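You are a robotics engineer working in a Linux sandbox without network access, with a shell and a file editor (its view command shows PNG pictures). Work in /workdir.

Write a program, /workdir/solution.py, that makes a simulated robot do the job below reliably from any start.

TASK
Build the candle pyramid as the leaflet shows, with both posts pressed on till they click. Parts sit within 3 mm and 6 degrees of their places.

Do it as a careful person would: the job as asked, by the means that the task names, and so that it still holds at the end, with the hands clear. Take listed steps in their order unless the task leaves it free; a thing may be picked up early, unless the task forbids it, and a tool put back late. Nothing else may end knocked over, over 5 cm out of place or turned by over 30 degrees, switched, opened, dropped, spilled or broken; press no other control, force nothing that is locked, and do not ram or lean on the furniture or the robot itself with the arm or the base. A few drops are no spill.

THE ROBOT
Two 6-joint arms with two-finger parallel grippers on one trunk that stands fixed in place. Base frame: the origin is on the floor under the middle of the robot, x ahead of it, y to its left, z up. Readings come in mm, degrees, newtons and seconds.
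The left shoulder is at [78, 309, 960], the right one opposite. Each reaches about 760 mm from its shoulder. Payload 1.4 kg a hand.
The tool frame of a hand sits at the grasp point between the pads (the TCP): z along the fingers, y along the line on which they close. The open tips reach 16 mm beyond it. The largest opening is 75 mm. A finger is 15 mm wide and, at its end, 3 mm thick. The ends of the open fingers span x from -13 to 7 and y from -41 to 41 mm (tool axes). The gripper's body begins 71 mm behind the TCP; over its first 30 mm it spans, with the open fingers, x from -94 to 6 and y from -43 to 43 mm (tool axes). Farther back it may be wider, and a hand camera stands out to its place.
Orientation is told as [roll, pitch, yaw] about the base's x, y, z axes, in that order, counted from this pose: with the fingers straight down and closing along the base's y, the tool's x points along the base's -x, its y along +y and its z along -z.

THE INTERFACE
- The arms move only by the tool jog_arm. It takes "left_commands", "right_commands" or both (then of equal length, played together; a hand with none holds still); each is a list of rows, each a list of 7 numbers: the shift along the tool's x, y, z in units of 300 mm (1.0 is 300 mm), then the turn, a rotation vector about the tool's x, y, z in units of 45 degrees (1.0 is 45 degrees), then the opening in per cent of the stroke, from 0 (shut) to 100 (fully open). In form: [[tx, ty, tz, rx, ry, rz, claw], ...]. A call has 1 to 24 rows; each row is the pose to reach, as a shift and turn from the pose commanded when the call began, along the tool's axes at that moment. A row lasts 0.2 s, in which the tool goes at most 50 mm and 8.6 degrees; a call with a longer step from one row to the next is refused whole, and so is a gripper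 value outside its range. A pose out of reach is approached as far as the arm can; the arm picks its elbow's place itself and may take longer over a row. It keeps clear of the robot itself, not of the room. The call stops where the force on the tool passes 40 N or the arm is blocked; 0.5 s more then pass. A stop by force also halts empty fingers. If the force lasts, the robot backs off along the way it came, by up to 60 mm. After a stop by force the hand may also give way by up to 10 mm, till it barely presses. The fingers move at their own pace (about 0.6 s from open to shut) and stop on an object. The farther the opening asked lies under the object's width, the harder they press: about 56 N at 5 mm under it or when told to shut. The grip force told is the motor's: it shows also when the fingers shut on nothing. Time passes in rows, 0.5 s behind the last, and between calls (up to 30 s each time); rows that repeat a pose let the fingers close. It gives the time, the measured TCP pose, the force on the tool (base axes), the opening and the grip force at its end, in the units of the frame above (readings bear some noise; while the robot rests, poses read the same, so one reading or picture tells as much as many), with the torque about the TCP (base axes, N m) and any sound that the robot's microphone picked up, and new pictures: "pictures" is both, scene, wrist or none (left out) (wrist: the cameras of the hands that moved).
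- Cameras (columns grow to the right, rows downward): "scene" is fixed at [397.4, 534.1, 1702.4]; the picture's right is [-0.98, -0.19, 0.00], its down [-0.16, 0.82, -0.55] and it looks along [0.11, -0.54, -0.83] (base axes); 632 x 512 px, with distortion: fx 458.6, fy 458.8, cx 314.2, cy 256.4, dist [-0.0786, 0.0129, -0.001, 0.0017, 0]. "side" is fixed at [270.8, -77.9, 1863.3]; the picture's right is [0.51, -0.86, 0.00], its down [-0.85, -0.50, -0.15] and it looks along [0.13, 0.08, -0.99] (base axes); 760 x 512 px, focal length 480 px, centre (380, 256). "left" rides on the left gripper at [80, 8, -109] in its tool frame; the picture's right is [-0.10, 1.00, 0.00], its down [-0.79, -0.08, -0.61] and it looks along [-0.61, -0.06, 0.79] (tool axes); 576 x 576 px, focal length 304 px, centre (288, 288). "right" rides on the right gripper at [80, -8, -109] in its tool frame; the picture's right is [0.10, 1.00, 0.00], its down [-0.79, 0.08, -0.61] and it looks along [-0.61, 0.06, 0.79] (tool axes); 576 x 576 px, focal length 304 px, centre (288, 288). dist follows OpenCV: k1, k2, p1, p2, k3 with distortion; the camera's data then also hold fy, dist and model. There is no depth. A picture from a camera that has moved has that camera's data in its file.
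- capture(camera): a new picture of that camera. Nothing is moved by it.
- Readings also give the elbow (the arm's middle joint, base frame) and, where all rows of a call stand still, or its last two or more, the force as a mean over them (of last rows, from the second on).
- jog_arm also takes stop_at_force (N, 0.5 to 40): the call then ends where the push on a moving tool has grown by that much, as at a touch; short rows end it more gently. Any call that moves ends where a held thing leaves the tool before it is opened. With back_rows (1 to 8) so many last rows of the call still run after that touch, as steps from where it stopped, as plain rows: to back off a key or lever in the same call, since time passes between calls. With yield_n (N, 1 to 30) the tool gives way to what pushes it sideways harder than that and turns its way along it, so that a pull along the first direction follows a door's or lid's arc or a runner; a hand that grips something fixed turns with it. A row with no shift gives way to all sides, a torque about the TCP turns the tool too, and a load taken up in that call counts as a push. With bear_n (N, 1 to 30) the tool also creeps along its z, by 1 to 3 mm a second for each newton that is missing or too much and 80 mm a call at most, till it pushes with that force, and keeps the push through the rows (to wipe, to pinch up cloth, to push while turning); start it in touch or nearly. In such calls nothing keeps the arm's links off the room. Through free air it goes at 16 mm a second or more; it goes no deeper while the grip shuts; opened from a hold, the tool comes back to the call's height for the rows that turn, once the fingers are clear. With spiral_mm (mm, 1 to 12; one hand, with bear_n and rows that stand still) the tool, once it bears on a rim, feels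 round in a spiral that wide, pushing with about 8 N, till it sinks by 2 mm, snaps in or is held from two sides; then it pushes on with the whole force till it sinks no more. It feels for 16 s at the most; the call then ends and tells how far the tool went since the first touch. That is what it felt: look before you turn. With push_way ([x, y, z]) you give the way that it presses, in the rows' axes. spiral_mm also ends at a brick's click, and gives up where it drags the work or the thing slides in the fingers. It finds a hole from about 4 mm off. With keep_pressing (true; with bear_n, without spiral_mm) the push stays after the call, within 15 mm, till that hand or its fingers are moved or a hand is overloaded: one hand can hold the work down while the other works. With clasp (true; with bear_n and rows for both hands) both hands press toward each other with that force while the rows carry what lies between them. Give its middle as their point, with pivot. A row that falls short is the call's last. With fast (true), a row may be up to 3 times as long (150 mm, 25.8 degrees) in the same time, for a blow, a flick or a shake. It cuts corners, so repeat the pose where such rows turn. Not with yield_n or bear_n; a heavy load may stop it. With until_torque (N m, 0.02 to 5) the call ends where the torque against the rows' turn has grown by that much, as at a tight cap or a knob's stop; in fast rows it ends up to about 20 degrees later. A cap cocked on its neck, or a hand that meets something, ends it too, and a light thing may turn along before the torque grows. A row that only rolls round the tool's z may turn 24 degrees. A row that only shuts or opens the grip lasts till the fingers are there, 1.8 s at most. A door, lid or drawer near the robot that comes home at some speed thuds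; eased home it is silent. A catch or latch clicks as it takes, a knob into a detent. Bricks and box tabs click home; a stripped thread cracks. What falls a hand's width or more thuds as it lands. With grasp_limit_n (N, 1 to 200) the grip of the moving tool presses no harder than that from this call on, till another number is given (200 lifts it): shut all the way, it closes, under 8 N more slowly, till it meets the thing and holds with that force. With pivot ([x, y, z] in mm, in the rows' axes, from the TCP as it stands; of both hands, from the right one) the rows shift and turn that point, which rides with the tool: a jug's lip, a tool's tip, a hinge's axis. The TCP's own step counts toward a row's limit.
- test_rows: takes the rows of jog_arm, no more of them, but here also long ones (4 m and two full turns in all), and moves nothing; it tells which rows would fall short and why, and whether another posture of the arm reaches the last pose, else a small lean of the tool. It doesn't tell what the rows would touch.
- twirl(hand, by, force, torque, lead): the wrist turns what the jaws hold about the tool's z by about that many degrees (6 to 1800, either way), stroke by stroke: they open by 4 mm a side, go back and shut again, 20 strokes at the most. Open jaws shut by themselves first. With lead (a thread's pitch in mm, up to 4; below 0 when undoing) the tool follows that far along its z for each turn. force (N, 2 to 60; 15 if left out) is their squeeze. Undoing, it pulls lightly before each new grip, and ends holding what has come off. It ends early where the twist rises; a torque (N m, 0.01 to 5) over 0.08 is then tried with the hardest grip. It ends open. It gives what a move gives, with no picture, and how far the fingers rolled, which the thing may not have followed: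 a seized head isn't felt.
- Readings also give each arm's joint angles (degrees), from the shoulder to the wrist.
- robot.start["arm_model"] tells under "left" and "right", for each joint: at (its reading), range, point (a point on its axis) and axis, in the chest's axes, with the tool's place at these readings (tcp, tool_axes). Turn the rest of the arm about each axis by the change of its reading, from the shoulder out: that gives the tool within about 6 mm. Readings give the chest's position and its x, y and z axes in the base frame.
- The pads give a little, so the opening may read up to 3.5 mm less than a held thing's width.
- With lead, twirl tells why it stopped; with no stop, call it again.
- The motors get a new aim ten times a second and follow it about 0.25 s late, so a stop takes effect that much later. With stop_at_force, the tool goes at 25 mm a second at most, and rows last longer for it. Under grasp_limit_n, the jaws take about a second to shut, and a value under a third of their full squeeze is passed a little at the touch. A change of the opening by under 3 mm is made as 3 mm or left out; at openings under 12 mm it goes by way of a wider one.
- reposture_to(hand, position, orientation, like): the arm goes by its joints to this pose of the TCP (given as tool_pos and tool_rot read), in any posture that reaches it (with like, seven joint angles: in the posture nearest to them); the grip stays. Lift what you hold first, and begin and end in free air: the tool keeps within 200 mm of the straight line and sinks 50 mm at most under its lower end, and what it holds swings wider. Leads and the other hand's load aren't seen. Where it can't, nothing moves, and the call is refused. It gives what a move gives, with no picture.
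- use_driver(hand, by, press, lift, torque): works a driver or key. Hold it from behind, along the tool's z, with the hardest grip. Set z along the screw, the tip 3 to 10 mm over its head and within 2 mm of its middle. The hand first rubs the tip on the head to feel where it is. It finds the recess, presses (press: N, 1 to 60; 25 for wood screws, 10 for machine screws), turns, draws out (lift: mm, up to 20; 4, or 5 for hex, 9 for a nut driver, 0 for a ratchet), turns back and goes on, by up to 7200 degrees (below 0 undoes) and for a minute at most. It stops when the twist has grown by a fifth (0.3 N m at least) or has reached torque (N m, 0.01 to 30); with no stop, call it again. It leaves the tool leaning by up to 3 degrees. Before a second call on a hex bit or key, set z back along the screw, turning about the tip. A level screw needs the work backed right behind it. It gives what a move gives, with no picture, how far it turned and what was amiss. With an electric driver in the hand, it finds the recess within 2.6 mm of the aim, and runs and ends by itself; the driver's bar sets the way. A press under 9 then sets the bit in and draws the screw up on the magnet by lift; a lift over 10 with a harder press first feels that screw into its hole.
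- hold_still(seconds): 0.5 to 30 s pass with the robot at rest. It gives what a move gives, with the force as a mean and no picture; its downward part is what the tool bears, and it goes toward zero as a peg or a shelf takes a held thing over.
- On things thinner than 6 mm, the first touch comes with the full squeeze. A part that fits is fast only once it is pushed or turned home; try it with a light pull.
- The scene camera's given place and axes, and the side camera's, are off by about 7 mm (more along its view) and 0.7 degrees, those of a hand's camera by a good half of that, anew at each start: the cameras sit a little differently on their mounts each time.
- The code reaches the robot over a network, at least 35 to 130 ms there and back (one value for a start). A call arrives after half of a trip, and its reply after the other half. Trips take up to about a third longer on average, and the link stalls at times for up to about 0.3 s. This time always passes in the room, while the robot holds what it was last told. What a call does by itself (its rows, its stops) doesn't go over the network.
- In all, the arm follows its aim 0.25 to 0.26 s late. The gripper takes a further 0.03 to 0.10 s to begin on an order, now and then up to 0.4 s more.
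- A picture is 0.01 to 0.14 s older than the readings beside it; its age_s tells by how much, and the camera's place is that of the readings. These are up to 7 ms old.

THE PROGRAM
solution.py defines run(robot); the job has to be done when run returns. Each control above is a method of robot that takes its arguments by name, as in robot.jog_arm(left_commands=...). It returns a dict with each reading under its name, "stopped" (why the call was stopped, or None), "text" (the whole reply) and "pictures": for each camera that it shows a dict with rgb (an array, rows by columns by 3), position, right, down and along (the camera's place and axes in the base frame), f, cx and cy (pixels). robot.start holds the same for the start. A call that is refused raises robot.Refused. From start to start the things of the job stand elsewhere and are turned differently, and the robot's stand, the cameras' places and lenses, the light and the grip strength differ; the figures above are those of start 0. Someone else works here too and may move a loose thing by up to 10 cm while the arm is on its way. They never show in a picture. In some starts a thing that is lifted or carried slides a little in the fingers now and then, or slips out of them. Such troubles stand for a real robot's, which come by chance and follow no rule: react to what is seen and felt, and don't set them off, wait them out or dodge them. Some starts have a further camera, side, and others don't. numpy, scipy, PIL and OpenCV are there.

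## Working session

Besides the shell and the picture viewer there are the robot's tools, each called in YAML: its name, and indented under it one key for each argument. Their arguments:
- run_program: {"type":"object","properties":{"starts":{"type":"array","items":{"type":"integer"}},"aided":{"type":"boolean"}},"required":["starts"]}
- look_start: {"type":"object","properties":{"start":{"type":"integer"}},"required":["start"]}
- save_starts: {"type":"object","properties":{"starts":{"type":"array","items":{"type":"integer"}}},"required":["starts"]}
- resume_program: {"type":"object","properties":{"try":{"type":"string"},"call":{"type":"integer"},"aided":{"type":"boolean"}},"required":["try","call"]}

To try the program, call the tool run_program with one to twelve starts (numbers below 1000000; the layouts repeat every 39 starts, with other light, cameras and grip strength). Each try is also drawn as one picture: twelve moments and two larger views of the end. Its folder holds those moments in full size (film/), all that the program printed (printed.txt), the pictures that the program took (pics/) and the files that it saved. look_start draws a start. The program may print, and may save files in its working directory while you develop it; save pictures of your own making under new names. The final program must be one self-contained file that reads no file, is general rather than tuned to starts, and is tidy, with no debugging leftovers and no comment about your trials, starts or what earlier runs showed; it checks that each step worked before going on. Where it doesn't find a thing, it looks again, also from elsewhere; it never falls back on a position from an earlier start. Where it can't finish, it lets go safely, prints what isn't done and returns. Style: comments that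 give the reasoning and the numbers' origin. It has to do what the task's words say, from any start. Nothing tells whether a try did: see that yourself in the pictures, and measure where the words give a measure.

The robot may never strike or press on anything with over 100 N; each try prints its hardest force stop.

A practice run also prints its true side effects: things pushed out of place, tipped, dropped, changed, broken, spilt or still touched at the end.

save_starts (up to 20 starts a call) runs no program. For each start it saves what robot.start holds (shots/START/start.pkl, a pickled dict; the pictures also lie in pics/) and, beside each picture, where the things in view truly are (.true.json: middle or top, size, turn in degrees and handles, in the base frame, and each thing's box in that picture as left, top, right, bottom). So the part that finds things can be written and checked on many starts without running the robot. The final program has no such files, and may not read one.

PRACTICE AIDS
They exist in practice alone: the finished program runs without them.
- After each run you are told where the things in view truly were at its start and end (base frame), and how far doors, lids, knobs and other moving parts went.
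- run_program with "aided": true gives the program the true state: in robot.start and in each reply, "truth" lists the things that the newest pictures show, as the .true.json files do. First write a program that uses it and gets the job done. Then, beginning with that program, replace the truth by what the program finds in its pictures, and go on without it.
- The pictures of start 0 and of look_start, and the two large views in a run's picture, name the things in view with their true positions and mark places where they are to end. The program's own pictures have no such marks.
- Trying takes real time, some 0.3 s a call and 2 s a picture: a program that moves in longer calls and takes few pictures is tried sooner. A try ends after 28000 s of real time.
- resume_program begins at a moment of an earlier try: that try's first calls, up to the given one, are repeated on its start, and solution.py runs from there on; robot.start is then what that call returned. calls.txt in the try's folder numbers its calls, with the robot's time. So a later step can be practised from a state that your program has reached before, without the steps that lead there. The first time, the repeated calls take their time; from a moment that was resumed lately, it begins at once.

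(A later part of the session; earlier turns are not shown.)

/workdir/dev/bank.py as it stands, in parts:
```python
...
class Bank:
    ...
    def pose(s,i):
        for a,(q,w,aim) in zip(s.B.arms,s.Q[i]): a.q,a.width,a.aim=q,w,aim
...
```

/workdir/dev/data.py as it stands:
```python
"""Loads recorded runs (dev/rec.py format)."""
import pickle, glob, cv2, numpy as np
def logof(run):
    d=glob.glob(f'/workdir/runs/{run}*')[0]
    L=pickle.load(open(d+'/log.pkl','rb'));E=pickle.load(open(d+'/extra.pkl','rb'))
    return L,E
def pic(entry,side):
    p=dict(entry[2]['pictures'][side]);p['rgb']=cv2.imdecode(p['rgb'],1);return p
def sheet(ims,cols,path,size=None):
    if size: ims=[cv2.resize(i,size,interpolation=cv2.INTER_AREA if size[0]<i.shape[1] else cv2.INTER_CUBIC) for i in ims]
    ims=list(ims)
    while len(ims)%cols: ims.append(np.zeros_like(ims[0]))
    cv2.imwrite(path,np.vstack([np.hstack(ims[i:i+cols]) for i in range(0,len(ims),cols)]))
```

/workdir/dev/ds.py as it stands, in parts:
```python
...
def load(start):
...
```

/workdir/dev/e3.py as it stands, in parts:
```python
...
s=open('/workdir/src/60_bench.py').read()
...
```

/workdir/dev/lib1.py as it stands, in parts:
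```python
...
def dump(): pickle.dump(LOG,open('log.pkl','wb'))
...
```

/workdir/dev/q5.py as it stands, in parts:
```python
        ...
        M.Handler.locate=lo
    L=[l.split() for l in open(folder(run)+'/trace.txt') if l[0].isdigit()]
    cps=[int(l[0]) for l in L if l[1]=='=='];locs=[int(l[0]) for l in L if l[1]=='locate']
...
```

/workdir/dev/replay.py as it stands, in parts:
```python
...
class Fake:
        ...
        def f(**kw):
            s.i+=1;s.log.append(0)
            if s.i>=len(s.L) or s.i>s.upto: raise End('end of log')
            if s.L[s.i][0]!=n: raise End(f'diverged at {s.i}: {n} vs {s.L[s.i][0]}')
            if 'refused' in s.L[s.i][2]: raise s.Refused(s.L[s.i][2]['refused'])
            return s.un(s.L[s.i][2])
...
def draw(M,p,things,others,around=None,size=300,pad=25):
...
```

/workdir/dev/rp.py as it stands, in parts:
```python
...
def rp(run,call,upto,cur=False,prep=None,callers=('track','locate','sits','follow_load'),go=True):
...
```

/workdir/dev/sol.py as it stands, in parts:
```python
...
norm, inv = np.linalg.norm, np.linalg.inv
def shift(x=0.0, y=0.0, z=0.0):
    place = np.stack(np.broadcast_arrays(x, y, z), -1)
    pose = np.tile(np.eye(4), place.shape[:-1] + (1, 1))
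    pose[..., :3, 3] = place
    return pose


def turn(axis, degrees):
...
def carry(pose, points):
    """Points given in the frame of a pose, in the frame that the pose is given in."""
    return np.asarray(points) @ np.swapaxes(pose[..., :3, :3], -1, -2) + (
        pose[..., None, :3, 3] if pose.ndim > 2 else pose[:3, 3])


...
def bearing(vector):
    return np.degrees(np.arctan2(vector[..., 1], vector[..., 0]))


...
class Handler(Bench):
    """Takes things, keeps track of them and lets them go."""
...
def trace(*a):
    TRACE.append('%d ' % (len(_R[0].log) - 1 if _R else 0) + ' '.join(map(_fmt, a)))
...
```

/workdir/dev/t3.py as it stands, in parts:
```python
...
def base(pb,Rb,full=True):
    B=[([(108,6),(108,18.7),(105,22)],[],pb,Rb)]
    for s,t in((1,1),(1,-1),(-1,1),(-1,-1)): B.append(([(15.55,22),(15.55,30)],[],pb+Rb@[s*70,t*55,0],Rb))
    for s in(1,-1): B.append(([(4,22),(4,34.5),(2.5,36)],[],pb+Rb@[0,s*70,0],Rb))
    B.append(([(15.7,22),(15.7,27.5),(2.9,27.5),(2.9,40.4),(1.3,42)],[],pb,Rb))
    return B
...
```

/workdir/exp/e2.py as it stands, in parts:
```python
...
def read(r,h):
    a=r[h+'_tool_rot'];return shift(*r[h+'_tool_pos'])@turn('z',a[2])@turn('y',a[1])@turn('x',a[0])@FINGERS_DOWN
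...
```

run_program:
  starts: [284,293,294,296,299,302,304,306,307,308]
  aided: true

```text
start 284: the program ran to its end; ended at 1654 s after 880 calls; force stops 0; side effects: none; picture: runs/040_start284/film.png
truly, at the start (base frame, mm): pyramid base middle [330.0, 58.0, 761.0], turned 83.0 degrees; brass candle cup middle [311.0, 443.0, 762.0], turned 26.0 degrees; pyramid candle middle [354.0, 415.0, 786.0], turned -90.0 degrees; brass candle cup middle [255.0, 351.0, 762.0], turned 10.0 degrees; pyramid candle middle [353.0, 355.0, 786.0], turned -90.0 degrees; brass candle cup middle [249.0, 290.0, 762.0], turned -65.0 degrees; pyramid candle middle [353.0, 295.0, 786.0], turned -90.0 degrees; brass candle cup middle [283.0, 235.0, 762.0], turned -90.0 degrees; pyramid candle middle [353.0, 235.0, 786.0], turned -90.0 degrees; turntable middle [302.0, -147.0, 769.0], turned -90.0 degrees; carol singer middle [348.0, -310.0, 775.0], turned 139.0 degrees; carol singer middle [232.0, -336.0, 766.0], turned 19.0 degrees; carol singer middle [459.0, -106.0, 775.0], turned 107.0 degrees; cross bar middle [415.0, -183.0, 758.0], turned 93.0 degrees; spindle middle [500.0, -286.0, 839.0], turned -90.0 degrees; fan wheel middle [478.0, 324.0, 768.0], turned -90.0 degrees
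truly, at the end (base frame, mm): pyramid base middle [330.0, 58.0, 761.0], turned 83.0 degrees; brass candle cup middle [254.0, 12.0, 775.0], turned -7.0 degrees; pyramid candle middle [254.0, 12.0, 811.0], turned -176.0 degrees; brass candle cup middle [267.0, 121.0, 775.0], turned -38.0 degrees; pyramid candle middle [393.0, -4.0, 811.0], turned -144.0 degrees; brass candle cup middle [406.0, 105.0, 775.0], turned -96.0 degrees; pyramid candle middle [406.0, 105.0, 811.0], turned -123.0 degrees; brass candle cup middle [393.0, -4.0, 775.0], turned -112.0 degrees; pyramid candle middle [266.0, 121.0, 811.0], turned -115.0 degrees; turntable middle [330.0, 58.0, 788.0], turned -46.0 degrees; carol singer middle [361.0, 49.0, 801.0], turned 149.0 degrees; carol singer middle [322.0, 91.0, 801.0], turned -152.0 degrees; carol singer middle [305.0, 36.0, 801.0], turned 176.0 degrees; cross bar middle [331.0, 57.0, 921.0], turned 83.0 degrees; spindle middle [331.0, 57.0, 878.0], turned -38.0 degrees; fan wheel middle [332.0, 56.0, 972.0], turned -131.0 degrees
Looking again, as the fingers missed the cup.
Looking again, as the turntable is not where it was.
The candle pyramid is built.
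880 JUDGE worst 2.8 2 turned post unseen
calls 881 pics 274 real 2401 cpu 282

start 293: the program ran to its end; ended at 1312 s after 753 calls; force stops 0; side effects: none; picture: runs/040_start293/film.png
truly, at the start (base frame, mm): pyramid base middle [476.0, -69.0, 761.0], turned -90.0 degrees; brass candle cup middle [279.0, 262.0, 753.0], turned -75.0 degrees; pyramid candle middle [395.0, 265.0, 786.0], turned -90.0 degrees; brass candle cup middle [417.0, 335.0, 753.0], turned 30.0 degrees; pyramid candle middle [395.0, 205.0, 786.0], turned -90.0 degrees; brass candle cup middle [293.0, 154.0, 762.0], turned 171.0 degrees; pyramid candle middle [395.0, 145.0, 786.0], turned -90.0 degrees; brass candle cup middle [304.0, 78.0, 762.0], turned 25.0 degrees; pyramid candle middle [395.0, 85.0, 786.0], turned -90.0 degrees; turntable middle [374.0, -302.0, 769.0], turned 92.0 degrees; carol singer middle [292.0, -463.0, 775.0], turned 60.0 degrees; carol singer middle [507.0, -267.0, 775.0], turned 57.0 degrees; carol singer middle [481.0, -509.0, 750.0], turned 3.0 degrees; cross bar middle [455.0, -355.0, 758.0], turned -90.0 degrees; spindle middle [550.0, -436.0, 839.0], turned -90.0 degrees; fan wheel middle [520.0, 175.0, 768.0], turned -90.0 degrees
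truly, at the end (base frame, mm): pyramid base middle [477.0, -69.0, 761.0], turned -90.0 degrees; brass candle cup middle [406.0, -123.0, 775.0], turned -126.0 degrees; pyramid candle middle [406.0, -123.0, 811.0], turned -129.0 degrees; brass candle cup middle [407.0, -13.0, 775.0], turned -13.0 degrees; pyramid candle middle [407.0, -13.0, 811.0], turned -121.0 degrees; brass candle cup middle [547.0, -15.0, 775.0], turned 140.0 degrees; pyramid candle middle [547.0, -15.0, 811.0], turned -105.0 degrees; brass candle cup middle [546.0, -124.0, 775.0], turned -17.0 degrees; pyramid candle middle [547.0, -124.0, 811.0], turned -118.0 degrees; turntable middle [477.0, -69.0, 788.0], turned 113.0 degrees; carol singer middle [473.0, -101.0, 801.0], turned -177.0 degrees; carol singer middle [451.0, -49.0, 801.0], turned 63.0 degrees; carol singer middle [507.0, -56.0, 801.0], turned 0.0 degrees; cross bar middle [476.0, -69.0, 921.0], turned 90.0 degrees; spindle middle [476.0, -68.0, 878.0], turned -45.0 degrees; fan wheel middle [476.0, -67.0, 972.0], turned -110.0 degrees
The candle pyramid is built.
753 JUDGE worst 2.2 2 turned post unseen
calls 754 pics 215 real 2085 cpu 213

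start 294: the program ran to its end; ended at 1238 s after 705 calls; force stops 0; side effects: none; picture: runs/040_start294/film.png
truly, at the start (base frame, mm): pyramid base middle [457.0, 21.0, 761.0], turned -92.0 degrees; brass candle cup middle [325.0, 365.0, 762.0], turned -90.0 degrees; pyramid candle middle [395.0, 365.0, 786.0], turned -90.0 degrees; brass candle cup middle [352.0, 290.0, 762.0], turned -70.0 degrees; pyramid candle middle [395.0, 305.0, 786.0], turned -90.0 degrees; brass candle cup middle [357.0, 182.0, 762.0], turned -93.0 degrees; pyramid candle middle [395.0, 245.0, 786.0], turned -90.0 degrees; brass candle cup middle [298.0, 142.0, 753.0], turned 16.0 degrees; pyramid candle middle [395.0, 185.0, 786.0], turned -90.0 degrees; turntable middle [338.0, -195.0, 769.0], turned 166.0 degrees; carol singer middle [285.0, -314.0, 775.0], turned 4.0 degrees; carol singer middle [377.0, -389.0, 766.0], turned -59.0 degrees; carol singer middle [323.0, -308.0, 775.0], turned 55.0 degrees; cross bar middle [430.0, -245.0, 758.0], turned -88.0 degrees; spindle middle [528.0, -323.0, 839.0], turned -88.0 degrees; fan wheel middle [520.0, 275.0, 768.0], turned -90.0 degrees
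truly, at the end (base frame, mm): pyramid base middle [457.0, 21.0, 761.0], turned -92.0 degrees; brass candle cup middle [389.0, 79.0, 775.0], turned -134.0 degrees; pyramid candle middle [385.0, -31.0, 811.0], turned -140.0 degrees; brass candle cup middle [529.0, 73.0, 775.0], turned -115.0 degrees; pyramid candle middle [525.0, -37.0, 811.0], turned -123.0 degrees; brass candle cup middle [385.0, -31.0, 775.0], turned -137.0 degrees; pyramid candle middle [389.0, 79.0, 811.0], turned -120.0 degrees; brass candle cup middle [525.0, -37.0, 775.0], turned -14.0 degrees; pyramid candle middle [530.0, 73.0, 811.0], turned -107.0 degrees; turntable middle [457.0, 21.0, 788.0], turned -173.0 degrees; carol singer middle [430.0, 1.0, 801.0], turned -3.0 degrees; carol singer middle [487.0, 8.0, 801.0], turned -25.0 degrees; carol singer middle [453.0, 53.0, 801.0], turned 99.0 degrees; cross bar middle [458.0, 20.0, 921.0], turned -92.0 degrees; spindle middle [458.0, 20.0, 878.0], turned -53.0 degrees; fan wheel middle [459.0, 19.0, 972.0], turned -118.0 degrees
The candle pyramid is built.
705 JUDGE worst 2.8 2 turned post unseen
calls 706 pics 209 real 2003 cpu 182

start 296: the program ran to its end; ended at 1332 s after 732 calls; force stops 0; side effects: none; picture: runs/040_start296/film.png
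truly, at the start (base frame, mm): pyramid base middle [517.0, 124.0, 761.0], turned -176.0 degrees; brass candle cup middle [371.0, 402.0, 762.0], turned 115.0 degrees; pyramid candle middle [456.0, 465.0, 786.0], turned -89.0 degrees; brass candle cup middle [326.0, 304.0, 753.0], turned -177.0 degrees; pyramid candle middle [457.0, 405.0, 786.0], turned -89.0 degrees; brass candle cup middle [338.0, 150.0, 753.0], turned 59.0 degrees; pyramid candle middle [458.0, 345.0, 786.0], turned -89.0 degrees; brass candle cup middle [396.0, 343.0, 762.0], turned -172.0 degrees; pyramid candle middle [459.0, 285.0, 786.0], turned -89.0 degrees; turntable middle [402.0, -97.0, 769.0], turned -90.0 degrees; carol singer middle [462.0, -205.0, 775.0], turned -75.0 degrees; carol singer middle [550.0, -288.0, 766.0], turned 116.0 degrees; carol singer middle [356.0, -10.0, 766.0], turned 102.0 degrees; cross bar middle [505.0, -155.0, 758.0], turned -90.0 degrees; spindle middle [600.0, -236.0, 839.0], turned -90.0 degrees; fan wheel middle [583.0, 377.0, 768.0], turned -89.0 degrees
truly, at the end (base frame, mm): pyramid base middle [517.0, 124.0, 761.0], turned -177.0 degrees; brass candle cup middle [576.0, 57.0, 775.0], turned 72.0 degrees; pyramid candle middle [458.0, 191.0, 811.0], turned -135.0 degrees; brass candle cup middle [458.0, 191.0, 775.0], turned 166.0 degrees; pyramid candle middle [568.0, 197.0, 811.0], turned -108.0 degrees; brass candle cup middle [467.0, 50.0, 775.0], turned 60.0 degrees; pyramid candle middle [576.0, 57.0, 811.0], turned -128.0 degrees; brass candle cup middle [568.0, 197.0, 775.0], turned 163.0 degrees; pyramid candle middle [467.0, 50.0, 811.0], turned -126.0 degrees; turntable middle [517.0, 124.0, 788.0], turned -66.0 degrees; carol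 singer middle [521.0, 156.0, 801.0], turned -107.0 degrees; carol singer middle [487.0, 110.0, 801.0], turned 142.0 degrees; carol singer middle [544.0, 104.0, 801.0], turned 119.0 degrees; cross bar middle [517.0, 124.0, 921.0], turned 4.0 degrees; spindle middle [518.0, 124.0, 878.0], turned -51.0 degrees; fan wheel middle [519.0, 124.0, 972.0], turned -115.0 degrees
The candle pyramid is built.
732 JUDGE worst 2.0 2 turned post unseen
calls 733 pics 215 real 2048 cpu 174

start 299: the program ran to its end; ended at 1290 s after 739 calls; force stops 0; side effects: none; picture: runs/040_start299/film.png
truly, at the start (base frame, mm): pyramid base middle [473.0, 1.0, 761.0], turned -173.0 degrees; brass candle cup middle [387.0, 347.0, 762.0], turned 3.0 degrees; pyramid candle middle [446.0, 363.0, 786.0], turned -86.0 degrees; brass candle cup middle [381.0, 298.0, 762.0], turned -86.0 degrees; pyramid candle middle [451.0, 303.0, 786.0], turned -86.0 degrees; brass candle cup middle [386.0, 238.0, 762.0], turned -86.0 degrees; pyramid candle middle [455.0, 243.0, 786.0], turned -86.0 degrees; brass candle cup middle [390.0, 178.0, 762.0], turned -86.0 degrees; pyramid candle middle [460.0, 183.0, 786.0], turned -86.0 degrees; turntable middle [402.0, -197.0, 769.0], turned -90.0 degrees; carol singer middle [370.0, -290.0, 775.0], turned -90.0 degrees; carol singer middle [509.0, -389.0, 766.0], turned 39.0 degrees; carol singer middle [409.0, -313.0, 775.0], turned 140.0 degrees; cross bar middle [505.0, -255.0, 758.0], turned -90.0 degrees; spindle middle [600.0, -336.0, 839.0], turned -90.0 degrees; fan wheel middle [578.0, 283.0, 768.0], turned -86.0 degrees
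truly, at the end (base frame, mm): pyramid base middle [473.0, 1.0, 761.0], turned -173.0 degrees; brass candle cup middle [519.0, 77.0, 775.0], turned -35.0 degrees; pyramid candle middle [536.0, -62.0, 811.0], turned -131.0 degrees; brass candle cup middle [410.0, 64.0, 775.0], turned -120.0 degrees; pyramid candle middle [519.0, 77.0, 811.0], turned -111.0 degrees; brass candle cup middle [427.0, -75.0, 775.0], turned -113.0 degrees; pyramid candle middle [427.0, -75.0, 811.0], turned -123.0 degrees; brass candle cup middle [536.0, -62.0, 775.0], turned -110.0 degrees; pyramid candle middle [410.0, 64.0, 811.0], turned -107.0 degrees; turntable middle [473.0, 1.0, 788.0], turned -66.0 degrees; carol singer middle [476.0, 33.0, 801.0], turned -25.0 degrees; carol singer middle [443.0, -12.0, 801.0], turned 75.0 degrees; carol singer middle [500.0, -18.0, 801.0], turned 131.0 degrees; cross bar middle [474.0, 2.0, 921.0], turned -173.0 degrees; spindle middle [474.0, 2.0, 878.0], turned -49.0 degrees; fan wheel middle [475.0, 4.0, 972.0], turned -116.0 degrees
The candle pyramid is built.
739 JUDGE worst 1.4 2 turned post unseen; BAD fan wheel off 4 tilt 1
calls 740 pics 217 real 1942 cpu 144

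start 302: the program ran to its end; ended at 1243 s after 731 calls; force stops 0; side effects: none; picture: runs/040_start302/film.png
truly, at the start (base frame, mm): pyramid base middle [424.0, 107.0, 761.0], turned -93.0 degrees; brass candle cup middle [298.0, 472.0, 762.0], turned 129.0 degrees; pyramid candle middle [345.0, 465.0, 786.0], turned -90.0 degrees; brass candle cup middle [275.0, 405.0, 762.0], turned -90.0 degrees; pyramid candle middle [345.0, 405.0, 786.0], turned -90.0 degrees; brass candle cup middle [252.0, 198.0, 753.0], turned 81.0 degrees; pyramid candle middle [345.0, 345.0, 786.0], turned -90.0 degrees; brass candle cup middle [273.0, 345.0, 762.0], turned 132.0 degrees; pyramid candle middle [345.0, 285.0, 786.0], turned -90.0 degrees; turntable middle [302.0, -97.0, 769.0], turned -90.0 degrees; carol singer middle [421.0, -288.0, 766.0], turned -138.0 degrees; carol singer middle [442.0, -91.0, 775.0], turned -104.0 degrees; carol singer middle [287.0, -239.0, 775.0], turned 108.0 degrees; cross bar middle [404.0, -138.0, 758.0], turned -91.0 degrees; spindle middle [500.0, -236.0, 839.0], turned -90.0 degrees; fan wheel middle [470.0, 375.0, 768.0], turned -90.0 degrees
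truly, at the end (base frame, mm): pyramid base middle [424.0, 107.0, 761.0], turned -93.0 degrees; brass candle cup middle [351.0, 57.0, 775.0], turned -14.0 degrees; pyramid candle middle [357.0, 166.0, 811.0], turned -140.0 degrees; brass candle cup middle [497.0, 158.0, 775.0], turned -121.0 degrees; pyramid candle middle [351.0, 57.0, 811.0], turned -142.0 degrees; brass candle cup middle [491.0, 48.0, 775.0], turned 118.0 degrees; pyramid candle middle [497.0, 158.0, 811.0], turned -120.0 degrees; brass candle cup middle [357.0, 167.0, 775.0], turned 110.0 degrees; pyramid candle middle [491.0, 48.0, 811.0], turned -115.0 degrees; turntable middle [424.0, 108.0, 788.0], turned -59.0 degrees; carol singer middle [396.0, 91.0, 801.0], turned -114.0 degrees; carol singer middle [424.0, 141.0, 801.0], turned -43.0 degrees; carol singer middle [453.0, 91.0, 801.0], turned 147.0 degrees; cross bar middle [425.0, 107.0, 921.0], turned -93.0 degrees; spindle middle [425.0, 107.0, 878.0], turned -43.0 degrees; fan wheel middle [427.0, 106.0, 972.0], turned -126.0 degrees
The candle pyramid is built.
731 JUDGE worst 1.5 2 turned post unseen; BAD fan wheel off 3 tilt 1
calls 732 pics 217 real 2005 cpu 183

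start 304: the program ran to its end; ended at 1283 s after 714 calls; force stops 0; side effects: none; picture: runs/040_start304/film.png
truly, at the start (base frame, mm): pyramid base middle [521.0, 10.0, 761.0], turned -91.0 degrees; brass candle cup middle [340.0, 373.0, 756.0], turned 42.0 degrees; pyramid candle middle [462.0, 358.0, 786.0], turned -91.0 degrees; brass candle cup middle [391.0, 299.0, 762.0], turned -91.0 degrees; pyramid candle middle [461.0, 298.0, 786.0], turned -91.0 degrees; brass candle cup middle [390.0, 239.0, 762.0], turned -91.0 degrees; pyramid candle middle [460.0, 238.0, 786.0], turned -91.0 degrees; brass candle cup middle [372.0, 51.0, 753.0], turned -89.0 degrees; pyramid candle middle [460.0, 178.0, 786.0], turned -91.0 degrees; turntable middle [414.0, -247.0, 769.0], turned 91.0 degrees; carol singer middle [329.0, -289.0, 766.0], turned -120.0 degrees; carol singer middle [544.0, -172.0, 775.0], turned -140.0 degrees; carol singer middle [408.0, -354.0, 775.0], turned 84.0 degrees; cross bar middle [505.0, -255.0, 758.0], turned -90.0 degrees; spindle middle [600.0, -336.0, 839.0], turned -90.0 degrees; fan wheel middle [586.0, 267.0, 768.0], turned -91.0 degrees
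truly, at the end (base frame, mm): pyramid base middle [521.0, 10.0, 761.0], turned -91.0 degrees; brass candle cup middle [592.0, 63.0, 775.0], turned 138.0 degrees; pyramid candle middle [452.0, 67.0, 811.0], turned -133.0 degrees; brass candle cup middle [452.0, 67.0, 775.0], turned -127.0 degrees; pyramid candle middle [592.0, 63.0, 811.0], turned -111.0 degrees; brass candle cup middle [450.0, -44.0, 775.0], turned -123.0 degrees; pyramid candle middle [450.0, -44.0, 811.0], turned -120.0 degrees; brass candle cup middle [590.0, -47.0, 775.0], turned -107.0 degrees; pyramid candle middle [590.0, -48.0, 811.0], turned -116.0 degrees; turntable middle [521.0, 9.0, 788.0], turned 111.0 degrees; carol singer middle [516.0, -23.0, 801.0], turned -72.0 degrees; carol singer middle [496.0, 30.0, 801.0], turned -167.0 degrees; carol singer middle [552.0, 21.0, 801.0], turned 126.0 degrees; cross bar middle [521.0, 10.0, 921.0], turned -91.0 degrees; spindle middle [521.0, 10.0, 878.0], turned -52.0 degrees; fan wheel middle [522.0, 12.0, 972.0], turned -119.0 degrees
The candle pyramid is built.
714 JUDGE worst 2.2 2 turned post unseen
calls 715 pics 211 real 2005 cpu 180

start 306: the program ran to its end; ended at 1375 s after 766 calls; force stops 0; side effects: none; picture: runs/040_start306/film.png
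truly, at the start (base frame, mm): pyramid base middle [460.0, 110.0, 761.0], turned -90.0 degrees; brass candle cup middle [333.0, 463.0, 762.0], turned -88.0 degrees; pyramid candle middle [403.0, 465.0, 786.0], turned -88.0 degrees; brass candle cup middle [317.0, 394.0, 762.0], turned -39.0 degrees; pyramid candle middle [405.0, 405.0, 786.0], turned -88.0 degrees; brass candle cup middle [477.0, 283.0, 762.0], turned -129.0 degrees; pyramid candle middle [407.0, 345.0, 786.0], turned -88.0 degrees; brass candle cup middle [303.0, 188.0, 753.0], turned 167.0 degrees; pyramid candle middle [409.0, 285.0, 786.0], turned -88.0 degrees; turntable middle [308.0, -105.0, 769.0], turned -154.0 degrees; carol singer middle [470.0, -25.0, 766.0], turned -114.0 degrees; carol singer middle [408.0, -49.0, 775.0], turned 84.0 degrees; carol singer middle [406.0, -288.0, 766.0], turned -133.0 degrees; cross bar middle [455.0, -155.0, 758.0], turned -90.0 degrees; spindle middle [550.0, -236.0, 839.0], turned -90.0 degrees; fan wheel middle [530.0, 433.0, 768.0], turned 4.0 degrees
truly, at the end (base frame, mm): pyramid base middle [460.0, 110.0, 761.0], turned -90.0 degrees; brass candle cup middle [390.0, 55.0, 775.0], turned -145.0 degrees; pyramid candle middle [390.0, 166.0, 811.0], turned -139.0 degrees; brass candle cup middle [390.0, 165.0, 775.0], turned -78.0 degrees; pyramid candle middle [390.0, 55.0, 811.0], turned -135.0 degrees; brass candle cup middle [531.0, 55.0, 775.0], turned -159.0 degrees; pyramid candle middle [530.0, 55.0, 811.0], turned -133.0 degrees; brass candle cup middle [530.0, 166.0, 775.0], turned 168.0 degrees; pyramid candle middle [530.0, 166.0, 811.0], turned -99.0 degrees; turntable middle [461.0, 110.0, 788.0], turned -113.0 degrees;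 carol singer middle [464.0, 77.0, 801.0], turned -128.0 degrees; carol singer middle [487.0, 130.0, 801.0], turned 138.0 degrees; carol singer middle [430.0, 123.0, 801.0], turned -133.0 degrees; cross bar middle [460.0, 109.0, 921.0], turned -90.0 degrees; spindle middle [460.0, 110.0, 878.0], turned -48.0 degrees; fan wheel middle [459.0, 110.0, 972.0], turned -28.0 degrees
Looking again, as the cup is not where it was.
The candle pyramid is built.
766 JUDGE worst 1.1 2 turned post unseen
calls 767 pics 232 real 1990 cpu 170

start 307: the program ran to its end; ended at 1499 s after 791 calls; force stops 0; side effects: none; picture: runs/040_start307/film.png
truly, at the start (base frame, mm): pyramid base middle [428.0, 19.0, 761.0], turned -91.0 degrees; brass candle cup middle [275.0, 365.0, 762.0], turned -90.0 degrees; pyramid candle middle [345.0, 365.0, 786.0], turned -90.0 degrees; brass candle cup middle [275.0, 305.0, 762.0], turned -90.0 degrees; pyramid candle middle [345.0, 305.0, 786.0], turned -90.0 degrees; brass candle cup middle [261.0, 110.0, 753.0], turned -167.0 degrees; pyramid candle middle [345.0, 245.0, 786.0], turned -90.0 degrees; brass candle cup middle [252.0, 238.0, 762.0], turned 180.0 degrees; pyramid candle middle [345.0, 185.0, 786.0], turned -90.0 degrees; turntable middle [302.0, -197.0, 769.0], turned -90.0 degrees; carol singer middle [312.0, -387.0, 766.0], turned -72.0 degrees; carol singer middle [243.0, -300.0, 775.0], turned -46.0 degrees; carol singer middle [298.0, -345.0, 775.0], turned 130.0 degrees; cross bar middle [390.0, -204.0, 758.0], turned 95.0 degrees; spindle middle [500.0, -336.0, 839.0], turned -90.0 degrees; fan wheel middle [470.0, 275.0, 768.0], turned -90.0 degrees
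truly, at the end (base frame, mm): pyramid base middle [428.0, 19.0, 761.0], turned -90.0 degrees; brass candle cup middle [359.0, 74.0, 775.0], turned -180.0 degrees; pyramid candle middle [358.0, -35.0, 811.0], turned -110.0 degrees; brass candle cup middle [358.0, -35.0, 775.0], turned 166.0 degrees; pyramid candle middle [499.0, 74.0, 811.0], turned -115.0 degrees; brass candle cup middle [499.0, 73.0, 775.0], turned -125.0 degrees; pyramid candle middle [359.0, 74.0, 811.0], turned -111.0 degrees; brass candle cup middle [498.0, -36.0, 775.0], turned 132.0 degrees; pyramid candle middle [498.0, -36.0, 811.0], turned -97.0 degrees; turntable middle [428.0, 19.0, 788.0], turned -79.0 degrees; carol singer middle [439.0, 50.0, 801.0], turned 18.0 degrees; carol singer middle [395.0, 13.0, 801.0], turned 38.0 degrees; carol singer middle [449.0, -6.0, 801.0], turned 73.0 degrees; cross bar middle [429.0, 19.0, 921.0], turned 90.0 degrees; spindle middle [429.0, 19.0, 878.0], turned -42.0 degrees; fan wheel middle [431.0, 19.0, 972.0], turned -134.0 degrees
Looking again, as the candle has swung in the fingers.
The candle pyramid is built.
791 JUDGE worst 3.0 2 turned post unseen
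calls 792 pics 234 real 2305 cpu 213

start 308: the program ran to its end; ended at 1299 s after 734 calls; force stops 0; side effects: none; picture: runs/040_start308/film.png
truly, at the start (base frame, mm): pyramid base middle [527.0, 60.0, 761.0], turned -100.0 degrees; brass candle cup middle [413.0, 457.0, 753.0], turned -70.0 degrees; pyramid candle middle [445.0, 415.0, 786.0], turned -90.0 degrees; brass candle cup middle [351.0, 431.0, 762.0], turned -120.0 degrees; pyramid candle middle [445.0, 355.0, 786.0], turned -90.0 degrees; brass candle cup middle [375.0, 295.0, 762.0], turned -90.0 degrees; pyramid candle middle [445.0, 295.0, 786.0], turned -90.0 degrees; brass candle cup middle [364.0, 192.0, 753.0], turned -102.0 degrees; pyramid candle middle [445.0, 235.0, 786.0], turned -90.0 degrees; turntable middle [346.0, -180.0, 769.0], turned 96.0 degrees; carol singer middle [548.0, -266.0, 775.0], turned -78.0 degrees; carol singer middle [364.0, -270.0, 775.0], turned -61.0 degrees; carol singer middle [493.0, -336.0, 766.0], turned 113.0 degrees; cross bar middle [505.0, -205.0, 758.0], turned -90.0 degrees; spindle middle [600.0, -286.0, 839.0], turned -90.0 degrees; fan wheel middle [570.0, 325.0, 768.0], turned -90.0 degrees
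truly, at the end (base frame, mm): pyramid base middle [527.0, 60.0, 761.0], turned -100.0 degrees; brass candle cup middle [587.0, -6.0, 775.0], turned -129.0 degrees; pyramid candle middle [449.0, 17.0, 811.0], turned -145.0 degrees; brass candle cup middle [467.0, 126.0, 775.0], turned -162.0 degrees; pyramid candle middle [467.0, 126.0, 811.0], turned -119.0 degrees; brass candle cup middle [449.0, 17.0, 775.0], turned -127.0 degrees; pyramid candle middle [587.0, -7.0, 811.0], turned -114.0 degrees; brass candle cup middle [606.0, 102.0, 775.0], turned -108.0 degrees; pyramid candle middle [606.0, 102.0, 811.0], turned -90.0 degrees; turntable middle [527.0, 59.0, 788.0], turned 129.0 degrees; carol singer middle [553.0, 80.0, 801.0], turned -62.0 degrees; carol singer middle [497.0, 71.0, 801.0], turned -92.0 degrees; carol singer middle [532.0, 27.0, 801.0], turned -164.0 degrees; cross bar middle [527.0, 60.0, 921.0], turned -100.0 degrees; spindle middle [528.0, 60.0, 878.0], turned -52.0 degrees; fan wheel middle [528.0, 61.0, 972.0], turned -115.0 degrees
The candle pyramid is built.
734 JUDGE worst 1.4 2 turned post unseen
calls 735 pics 217 real 2048 cpu 183
```

```bash
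cd /workdir; cp -r src dev/src_ctx9; sort -k2 -n /tmp/mem.txt | tail -1;  sort -k3 -n /tmp/mem.txt | tail -1; cd dev; cat d5.py; python d5.py $(cd ../runs; ls -d 040_*) | cut -c1-220
```

```text
18:33:51 2376 254296
19:07:18 601 277396
import sys,pickle,glob
from sol import *
np.set_printoptions(precision=1,suppress=True,linewidth=200)
for d in [d for a in sys.argv[1:] for d in sorted(glob.glob('/workdir/runs/'+a+'*'))]:
    L=pickle.load(open(d+'/log.pkl','rb'));T=L[-1][2].get('truth')
    if not T: continue
    b=[t for t in T if t['name']=='pyramid base'][0];Bi=inv(shift(*b['centre'][:2],740))
    print(d[-12:],b['yaw'],b['centre'],[(t['name'][:5],carry(Bi,t['centre']).round(1).tolist(),t['tilt']) for t in T if t['name'] in('turntable','cross bar','spindle','fan wheel')])
print([t for t in T if t['name'] in('fan wheel','spindle')])
040_start284 83.0 [330.0, 58.0, 761.0] [('turnt', [0.0, 0.0, 48.0], 0), ('cross', [1.0, -1.0, 181.0], 0), ('spind', [1.0, -1.0, 138.0], 1), ('fan w', [2.0, -2.0, 232.0], 1)]
040_start293 -90.0 [477.0, -69.0, 761.0] [('turnt', [0.0, 0.0, 48.0], 0), ('cross', [-1.0, 0.0, 181.0], 0), ('spind', [-1.0, 1.0, 138.0], 1), ('fan w', [-1.0, 2.0, 232.0], 1)]
040_start294 -92.0 [457.0, 21.0, 761.0] [('turnt', [0.0, 0.0, 48.0], 0), ('cross', [1.0, -1.0, 181.0], 0), ('spind', [1.0, -1.0, 138.0], 1), ('fan w', [2.0, -2.0, 232.0], 1)]
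040_start296 -177.0 [517.0, 124.0, 761.0] [('turnt', [0.0, 0.0, 48.0], 0), ('cross', [0.0, 0.0, 181.0], 0), ('spind', [1.0, 0.0, 138.0], 1), ('fan w', [2.0, 0.0, 232.0], 1)]
040_start299 -173.0 [473.0, 1.0, 761.0] [('turnt', [0.0, 0.0, 48.0], 0), ('cross', [1.0, 1.0, 181.0], 0), ('spind', [1.0, 1.0, 138.0], 1), ('fan w', [2.0, 3.0, 232.0], 1)]
040_start302 -93.0 [424.0, 107.0, 761.0] [('turnt', [0.0, 1.0, 48.0], 0), ('cross', [1.0, 0.0, 181.0], 0), ('spind', [1.0, 0.0, 138.0], 1), ('fan w', [3.0, -1.0, 232.0], 1)]
040_start304 -91.0 [521.0, 10.0, 761.0] [('turnt', [0.0, -1.0, 48.0], 0), ('cross', [0.0, 0.0, 181.0], 0), ('spind', [0.0, 0.0, 138.0], 1), ('fan w', [1.0, 2.0, 232.0], 1)]
040_start306 -90.0 [460.0, 110.0, 761.0] [('turnt', [1.0, 0.0, 48.0], 0), ('cross', [0.0, -1.0, 181.0], 0), ('spind', [0.0, 0.0, 138.0], 1), ('fan w', [-1.0, 0.0, 232.0], 1)]
040_start307 -90.0 [428.0, 19.0, 761.0] [('turnt', [0.0, 0.0, 48.0], 0), ('cross', [1.0, 0.0, 181.0], 0), ('spind', [1.0, 0.0, 138.0], 1), ('fan w', [3.0, 0.0, 232.0], 1)]
040_start308 -100.0 [527.0, 60.0, 761.0] [('turnt', [0.0, -1.0, 48.0], 0), ('cross', [0.0, 0.0, 181.0], 0), ('spind', [1.0, 0.0, 138.0], 1), ('fan w', [1.0, 1.0, 232.0], 1)]
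[{'name': 'spindle', 'centre': [528.0, 60.0, 878.0], 'size': [14.0, 14.0, 181.0], 'yaw': -52.0, 'tilt': 1, 'foot_top_z': [788.0, 969.0]}, {'name': 'fan wheel', 'centre': [528.0, 61.0, 972.0], 'size': [166.0, 159.0, 39.0]
```

```bash
cd /workdir/dev; cat > d7.py <<'E'
import sys,pickle,glob,numpy as np
np.set_printoptions(precision=2,suppress=True,linewidth=200)
rows=[]
for d in sorted(glob.glob('/workdir/runs/03[4-7]_*')+glob.glob('/workdir/runs/04[0-9]_*')):
    try: L=pickle.load(open(d+'/log.pkl','rb'))
    except Exception: continue
    T={t['name']:np.array(t['centre']) for t in L[-1][2].get('truth',[])}
    if 'fan wheel' in T and T['fan wheel'][2]==972: rows.append([T[n][:2]-T['pyramid base'][:2] for n in('turntable','cross bar','spindle','fan wheel')])
R=np.array(rows);pickle.dump(R,open('/tmp/d7.pkl','wb'));print(len(R))
print('rms less rounding',np.sqrt(np.maximum((R**2).sum(2).mean(0)-1/3,0)),'mean',R.mean(0).tolist())
u=R[:,3]/np.linalg.norm(R[:,3],axis=1,keepdims=True);print('along fan',(R*u[:,None]).sum(2).mean(0))
r=np.linalg.norm(R[:,3],axis=1);print(sorted(r.round(1).tolist()))
rng=np.random.default_rng(0);vals=np.unique(r.round(2))
for lo,hi in [(2.2,2.2),(2.4,2.4),(2.6,2.6),(1.5,2.6),(1.5,3),(1.8,2.8),(1.8,3.2),(1.2,3.4),(1,3),(2,2.6),(1.2,2.6),(1.2,2.8)]:
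    n=200000;rr=rng.uniform(lo,hi,n);a=rng.uniform(0,7,n);b=rng.uniform(0,1,(n,2));o=np.linalg.norm(np.round(b+rr[:,None]*np.c_[np.cos(a),np.sin(a)])-np.round(b),axis=1).round(2)
    print(lo,hi,'ll %.1f'%sum(np.log((o==v).mean()+1e-6) for v in r.round(2)))
E
python d7.py; python -c "
from PIL import Image
im=Image.open('/workdir/runs/040_start299/film.png');print(im.size);w,h=im.size;im.crop((0,int(h*.55),w,h)).save('/workdir/v/x.png')"
```

```text
39
rms less rounding [0.   0.83 1.01 2.49] mean [[0.1282051282051282, -0.10256410256410256], [0.46153846153846156, -0.2564102564102564], [0.6666666666666666, -0.23076923076923078], [1.435897435897436, -0.41025641025641024]]
along fan [-0.08  0.72  1.02  2.48]
[1.0, 1.0, 1.4, 1.4, 2.0, 2.0, 2.0, 2.0, 2.2, 2.2, 2.2, 2.2, 2.2, 2.2, 2.2, 2.2, 2.2, 2.2, 2.2, 2.8, 2.8, 2.8, 2.8, 2.8, 2.8, 2.8, 2.8, 2.8, 2.8, 2.8, 2.8, 3.0, 3.0, 3.2, 3.2, 3.2, 3.2, 3.2, 3.6]
2.2 2.2 ll -107.1
2.4 2.4 ll -97.4
2.6 2.6 ll -96.8
1.5 2.6 ll -87.2
1.5 3 ll -76.7
1.8 2.8 ll -78.4
1.8 3.2 ll -76.2
1.2 3.4 ll -77.9
1 3 ll -82.3
2 2.6 ll -84.6
1.2 2.6 ll -91.9
1.2 2.8 ll -83.9
(1280, 1000)
```

View /workdir/v/x.png

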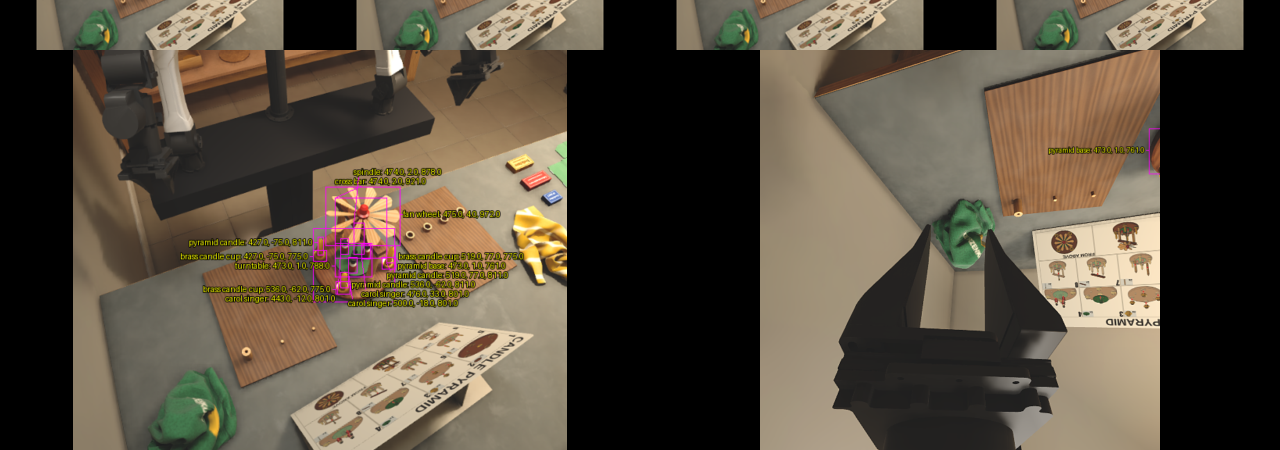

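```bash
cd /workdir/dev; cat > r22.py <<'E'
"""fan offset measured in the pictures after release (A) and of the review (B), against truth"""
from rp import *
import glob
from data import sheet
np.set_printoptions(precision=1,suppress=True,linewidth=200)
out=[];ims=[]
for d in sorted(glob.glob('/workdir/runs/03[5-7]_*')+glob.glob('/workdir/runs/04[0-9]_*')):
    run=os.path.basename(d)
    try: tr=open(d+'/trace.txt').read()
    except Exception: continue
    if '== None' not in tr: continue
    cps=[int(l.split()[0]) for l in tr.split('\n') if ' == ' in l];S=[]
    def prep(M):
        if not hasattr(M,'t0'): M.t0=M.Handler.track
        def tr(s,pictures,host,arm=None):
            M.t0(s,pictures,host,arm)
            S.append((M.R.i,[copy.copy(p) for p in pictures],[copy.copy(t) for t in s.things],arm is not None))
        M.Handler.track=tr
    M=rp(run,cps[-2],10000,prep=prep,callers=())
    rows=[]
    for i,P,T,held in S:
        if held: continue
        Tr={t['name']:t for t in M.L[-1][2]['truth']};tb=Tr['pyramid base'];base=T[0]
        y=tb['yaw']+90;y+=round((M.bearing(base.pose[:,0])-y)/180)*180
        true={n:M.carry(M.turn('z',-y),np.subtract(Tr[n]['centre'],tb['centre']))[:2] for n in('fan wheel','cross bar','spindle')}
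        K=lambda n:[t for t in T if t.kind.name==n]
        frame=K('base')+K('post');fan,sp,bar=K('fan')[0],K('spindle')[0],K('bar')[0]
        fan.pose=base.pose@M.shift(z=213);sp.pose=base.pose@M.shift(z=47.5);bar.pose=base.pose@M.shift(z=172.3)@M.turn('z',0)
        mv=[([p],p.pose,(3,3,3,.5,.5,.5)) for p in P]+[([fan],fan.pose,(3,3,.5,1,1,1)),([sp,fan],sp.pose,(.7,.7,.3,1,1,1)),([bar],bar.pose,(1,1,.3,.1,.1,1))]
        M.fit0(P,frame+[fan,sp,bar],mv,T,(3,2,1.5,1,1))
        rel=lambda t,z:M.carry(M.inv(base.pose)@t.pose,(0,0,z))[:2]
        rows.append((rel(fan,19.5),rel(bar,9),rel(sp,90),rel(sp,184),true['fan wheel'],true['cross bar'],true['spindle'],(fan.seen,sp.seen)))
        if len(out) in(20,30): ims+=[draw(M,p,frame+[fan,sp,bar],T,None,380,30) for p in P]
    out.append(rows);print(run,*['|fan %s sp %s n%s'%(r[0],r[3],tuple(map(int,r[7]))) for r in rows],'true',rows[-1][4],flush=True)
pickle.dump(out,open('/tmp/r22.pkl','wb'));sheet(ims,4,'/workdir/v/x.png')
E
timeout 570 python r22.py | tail -16; python - <<'E'
import pickle,numpy as np
O=pickle.load(open('/tmp/r22.pkl','rb'))
for k in (0,-1):
    R=np.array([r[k][:7] for r in O]);f=lambda a,b:np.sqrt(max(((R[:,a]-R[:,b])**2).mean()-1/6,0)).round(2)
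    print(k,len(R),'fan',f(0,4),'bar',f(1,5),'spindle',f(2,6),'fan by spindle',f(3,4),'radii',np.sort(np.linalg.norm(R[:,0],axis=1)).round(1))
print('A-B',np.sqrt(np.mean([(r[0][0]-r[-1][0])**2 for r in O])))
E
```

```text
037_start278 |fan [-2.2  1.4] sp [-1.7  1.7] n(225, 68) |fan [-1.7  1.8] sp [-1.6  1.8] n(0, 93) true [-2.  2.]
037_start280 |fan [-1.6  1. ] sp [-1.6  0.8] n(224, 67) |fan [-1.1 -0. ] sp [-1.1 -0. ] n(0, 109) true [-2.   0.1]
037_start281 |fan [-0.6  1.6] sp [-1.   1.6] n(226, 30) |fan [-0.9  1.9] sp [-1.2  2.1] n(121, 129) true [-1.7  2.2]
037_start282 |fan [ 1.9 -0.5] sp [ 1.4 -0.5] n(227, 17) |fan [ 1.8 -1.3] sp [ 1.7 -1.3] n(8, 174) true [ 3.  -1.1]
037_start285 |fan [-1.3  0.6] sp [-1.2 -0.1] n(228, 19) |fan [-1.6  1.7] sp [-1.6  1.7] n(0, 138) true [-2.  1.]
037_start287 |fan [-0.8  2.8] sp [0.2 2.2] n(147, 96) |fan [0.2 2. ] sp [0.2 1.9] n(0, 178) true [0.9 2. ]
040_start284 |fan [-0.7  0.2] sp [-0.8  0.2] n(232, 17) |fan [-1.8  2.8] sp [-0.8  1.5] n(7, 100) true [-2.2  1.7]
040_start293 |fan [ 0.9 -1.4] sp [ 1.1 -0.3] n(224, 32) |fan [-0.7 -1.2] sp [-0.7 -1.2] n(0, 121) true [ 1. -2.]
040_start294 |fan [-1.8  0.7] sp [-1.4  0.3] n(227, 16) |fan [0.4 2. ] sp [0.4 2. ] n(0, 108) true [-2.1  1.9]
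040_start296 |fan [-2.9 -2.2] sp [-2.1 -1.9] n(154, 91) |fan [-0.8 -2.3] sp [-0.8 -2.2] n(31, 170) |fan [-1.9  0.6] sp [-0.5 -1.3] n(34, 128) |fan [-4.5 -2.1] sp [-2.  -2.4] n(11, 89) true [-0.1 -2. ]
040_start299 |fan [ 1.9 -1.4] sp [ 0.6 -1.2] n(228, 36) |fan [ 2.7 -1.9] sp [ 2.1 -1.8] n(121, 146) true [ 2.7 -2.4]
040_start302 |fan [ 2.  -1.1] sp [ 1.2 -1.3] n(229, 46) |fan [ 1.1 -1.4] sp [ 1.1 -1.4] n(2, 128) true [ 3.  -0.8]
040_start304 |fan [-1.  -1.7] sp [-0.2 -0.3] n(224, 47) |fan [-0.7 -1.4] sp [-0.7 -1.3] n(0, 166) true [-1. -2.]
040_start306 |fan [-1.4  1.1] sp [-1.4  0.2] n(231, 67) |fan [-0.5  0.1] sp [-0.5  0.1] n(0, 124) true [-1.  0.]
040_start307 |fan [ 1.9 -0.3] sp [ 1.1 -0.9] n(224, 45) |fan [ 0.3 -0. ] sp [ 2.8 -0.2] n(8, 138) true [3. 0.]
040_start308 |fan [-0.8 -2.9] sp [-1.  -1.4] n(228, 29) |fan [-1.1 -1.8] sp [-1.1 -1.7] n(0, 150) true [-0.8 -1.2]
0 34 fan 0.84 bar 0.39 spindle 0.28 fan by spindle 0.86 radii [0.8 0.9 1.2 1.3 1.3 1.4 1.4 1.5 1.7 1.7 1.7 1.7 1.7 1.8 1.9 1.9 1.9 2.
 2.  2.  2.  2.1 2.2 2.3 2.4 2.4 2.5 2.5 2.6 2.7 2.9 3.  3.3 3.6]
-1 34 fan 0.9 bar 0.3 spindle 0.2 fan by spindle 0.68 radii [0.3 0.5 1.1 1.2 1.2 1.4 1.5 1.5 1.5 1.7 1.7 1.9 1.9 1.9 2.  2.1 2.1 2.1
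 2.2 2.2 2.2 2.4 2.4 2.4 2.5 2.5 2.5 2.6 2.6 2.6 2.9 3.3 3.3 5. ]
A-B 0.9663860993603174
```

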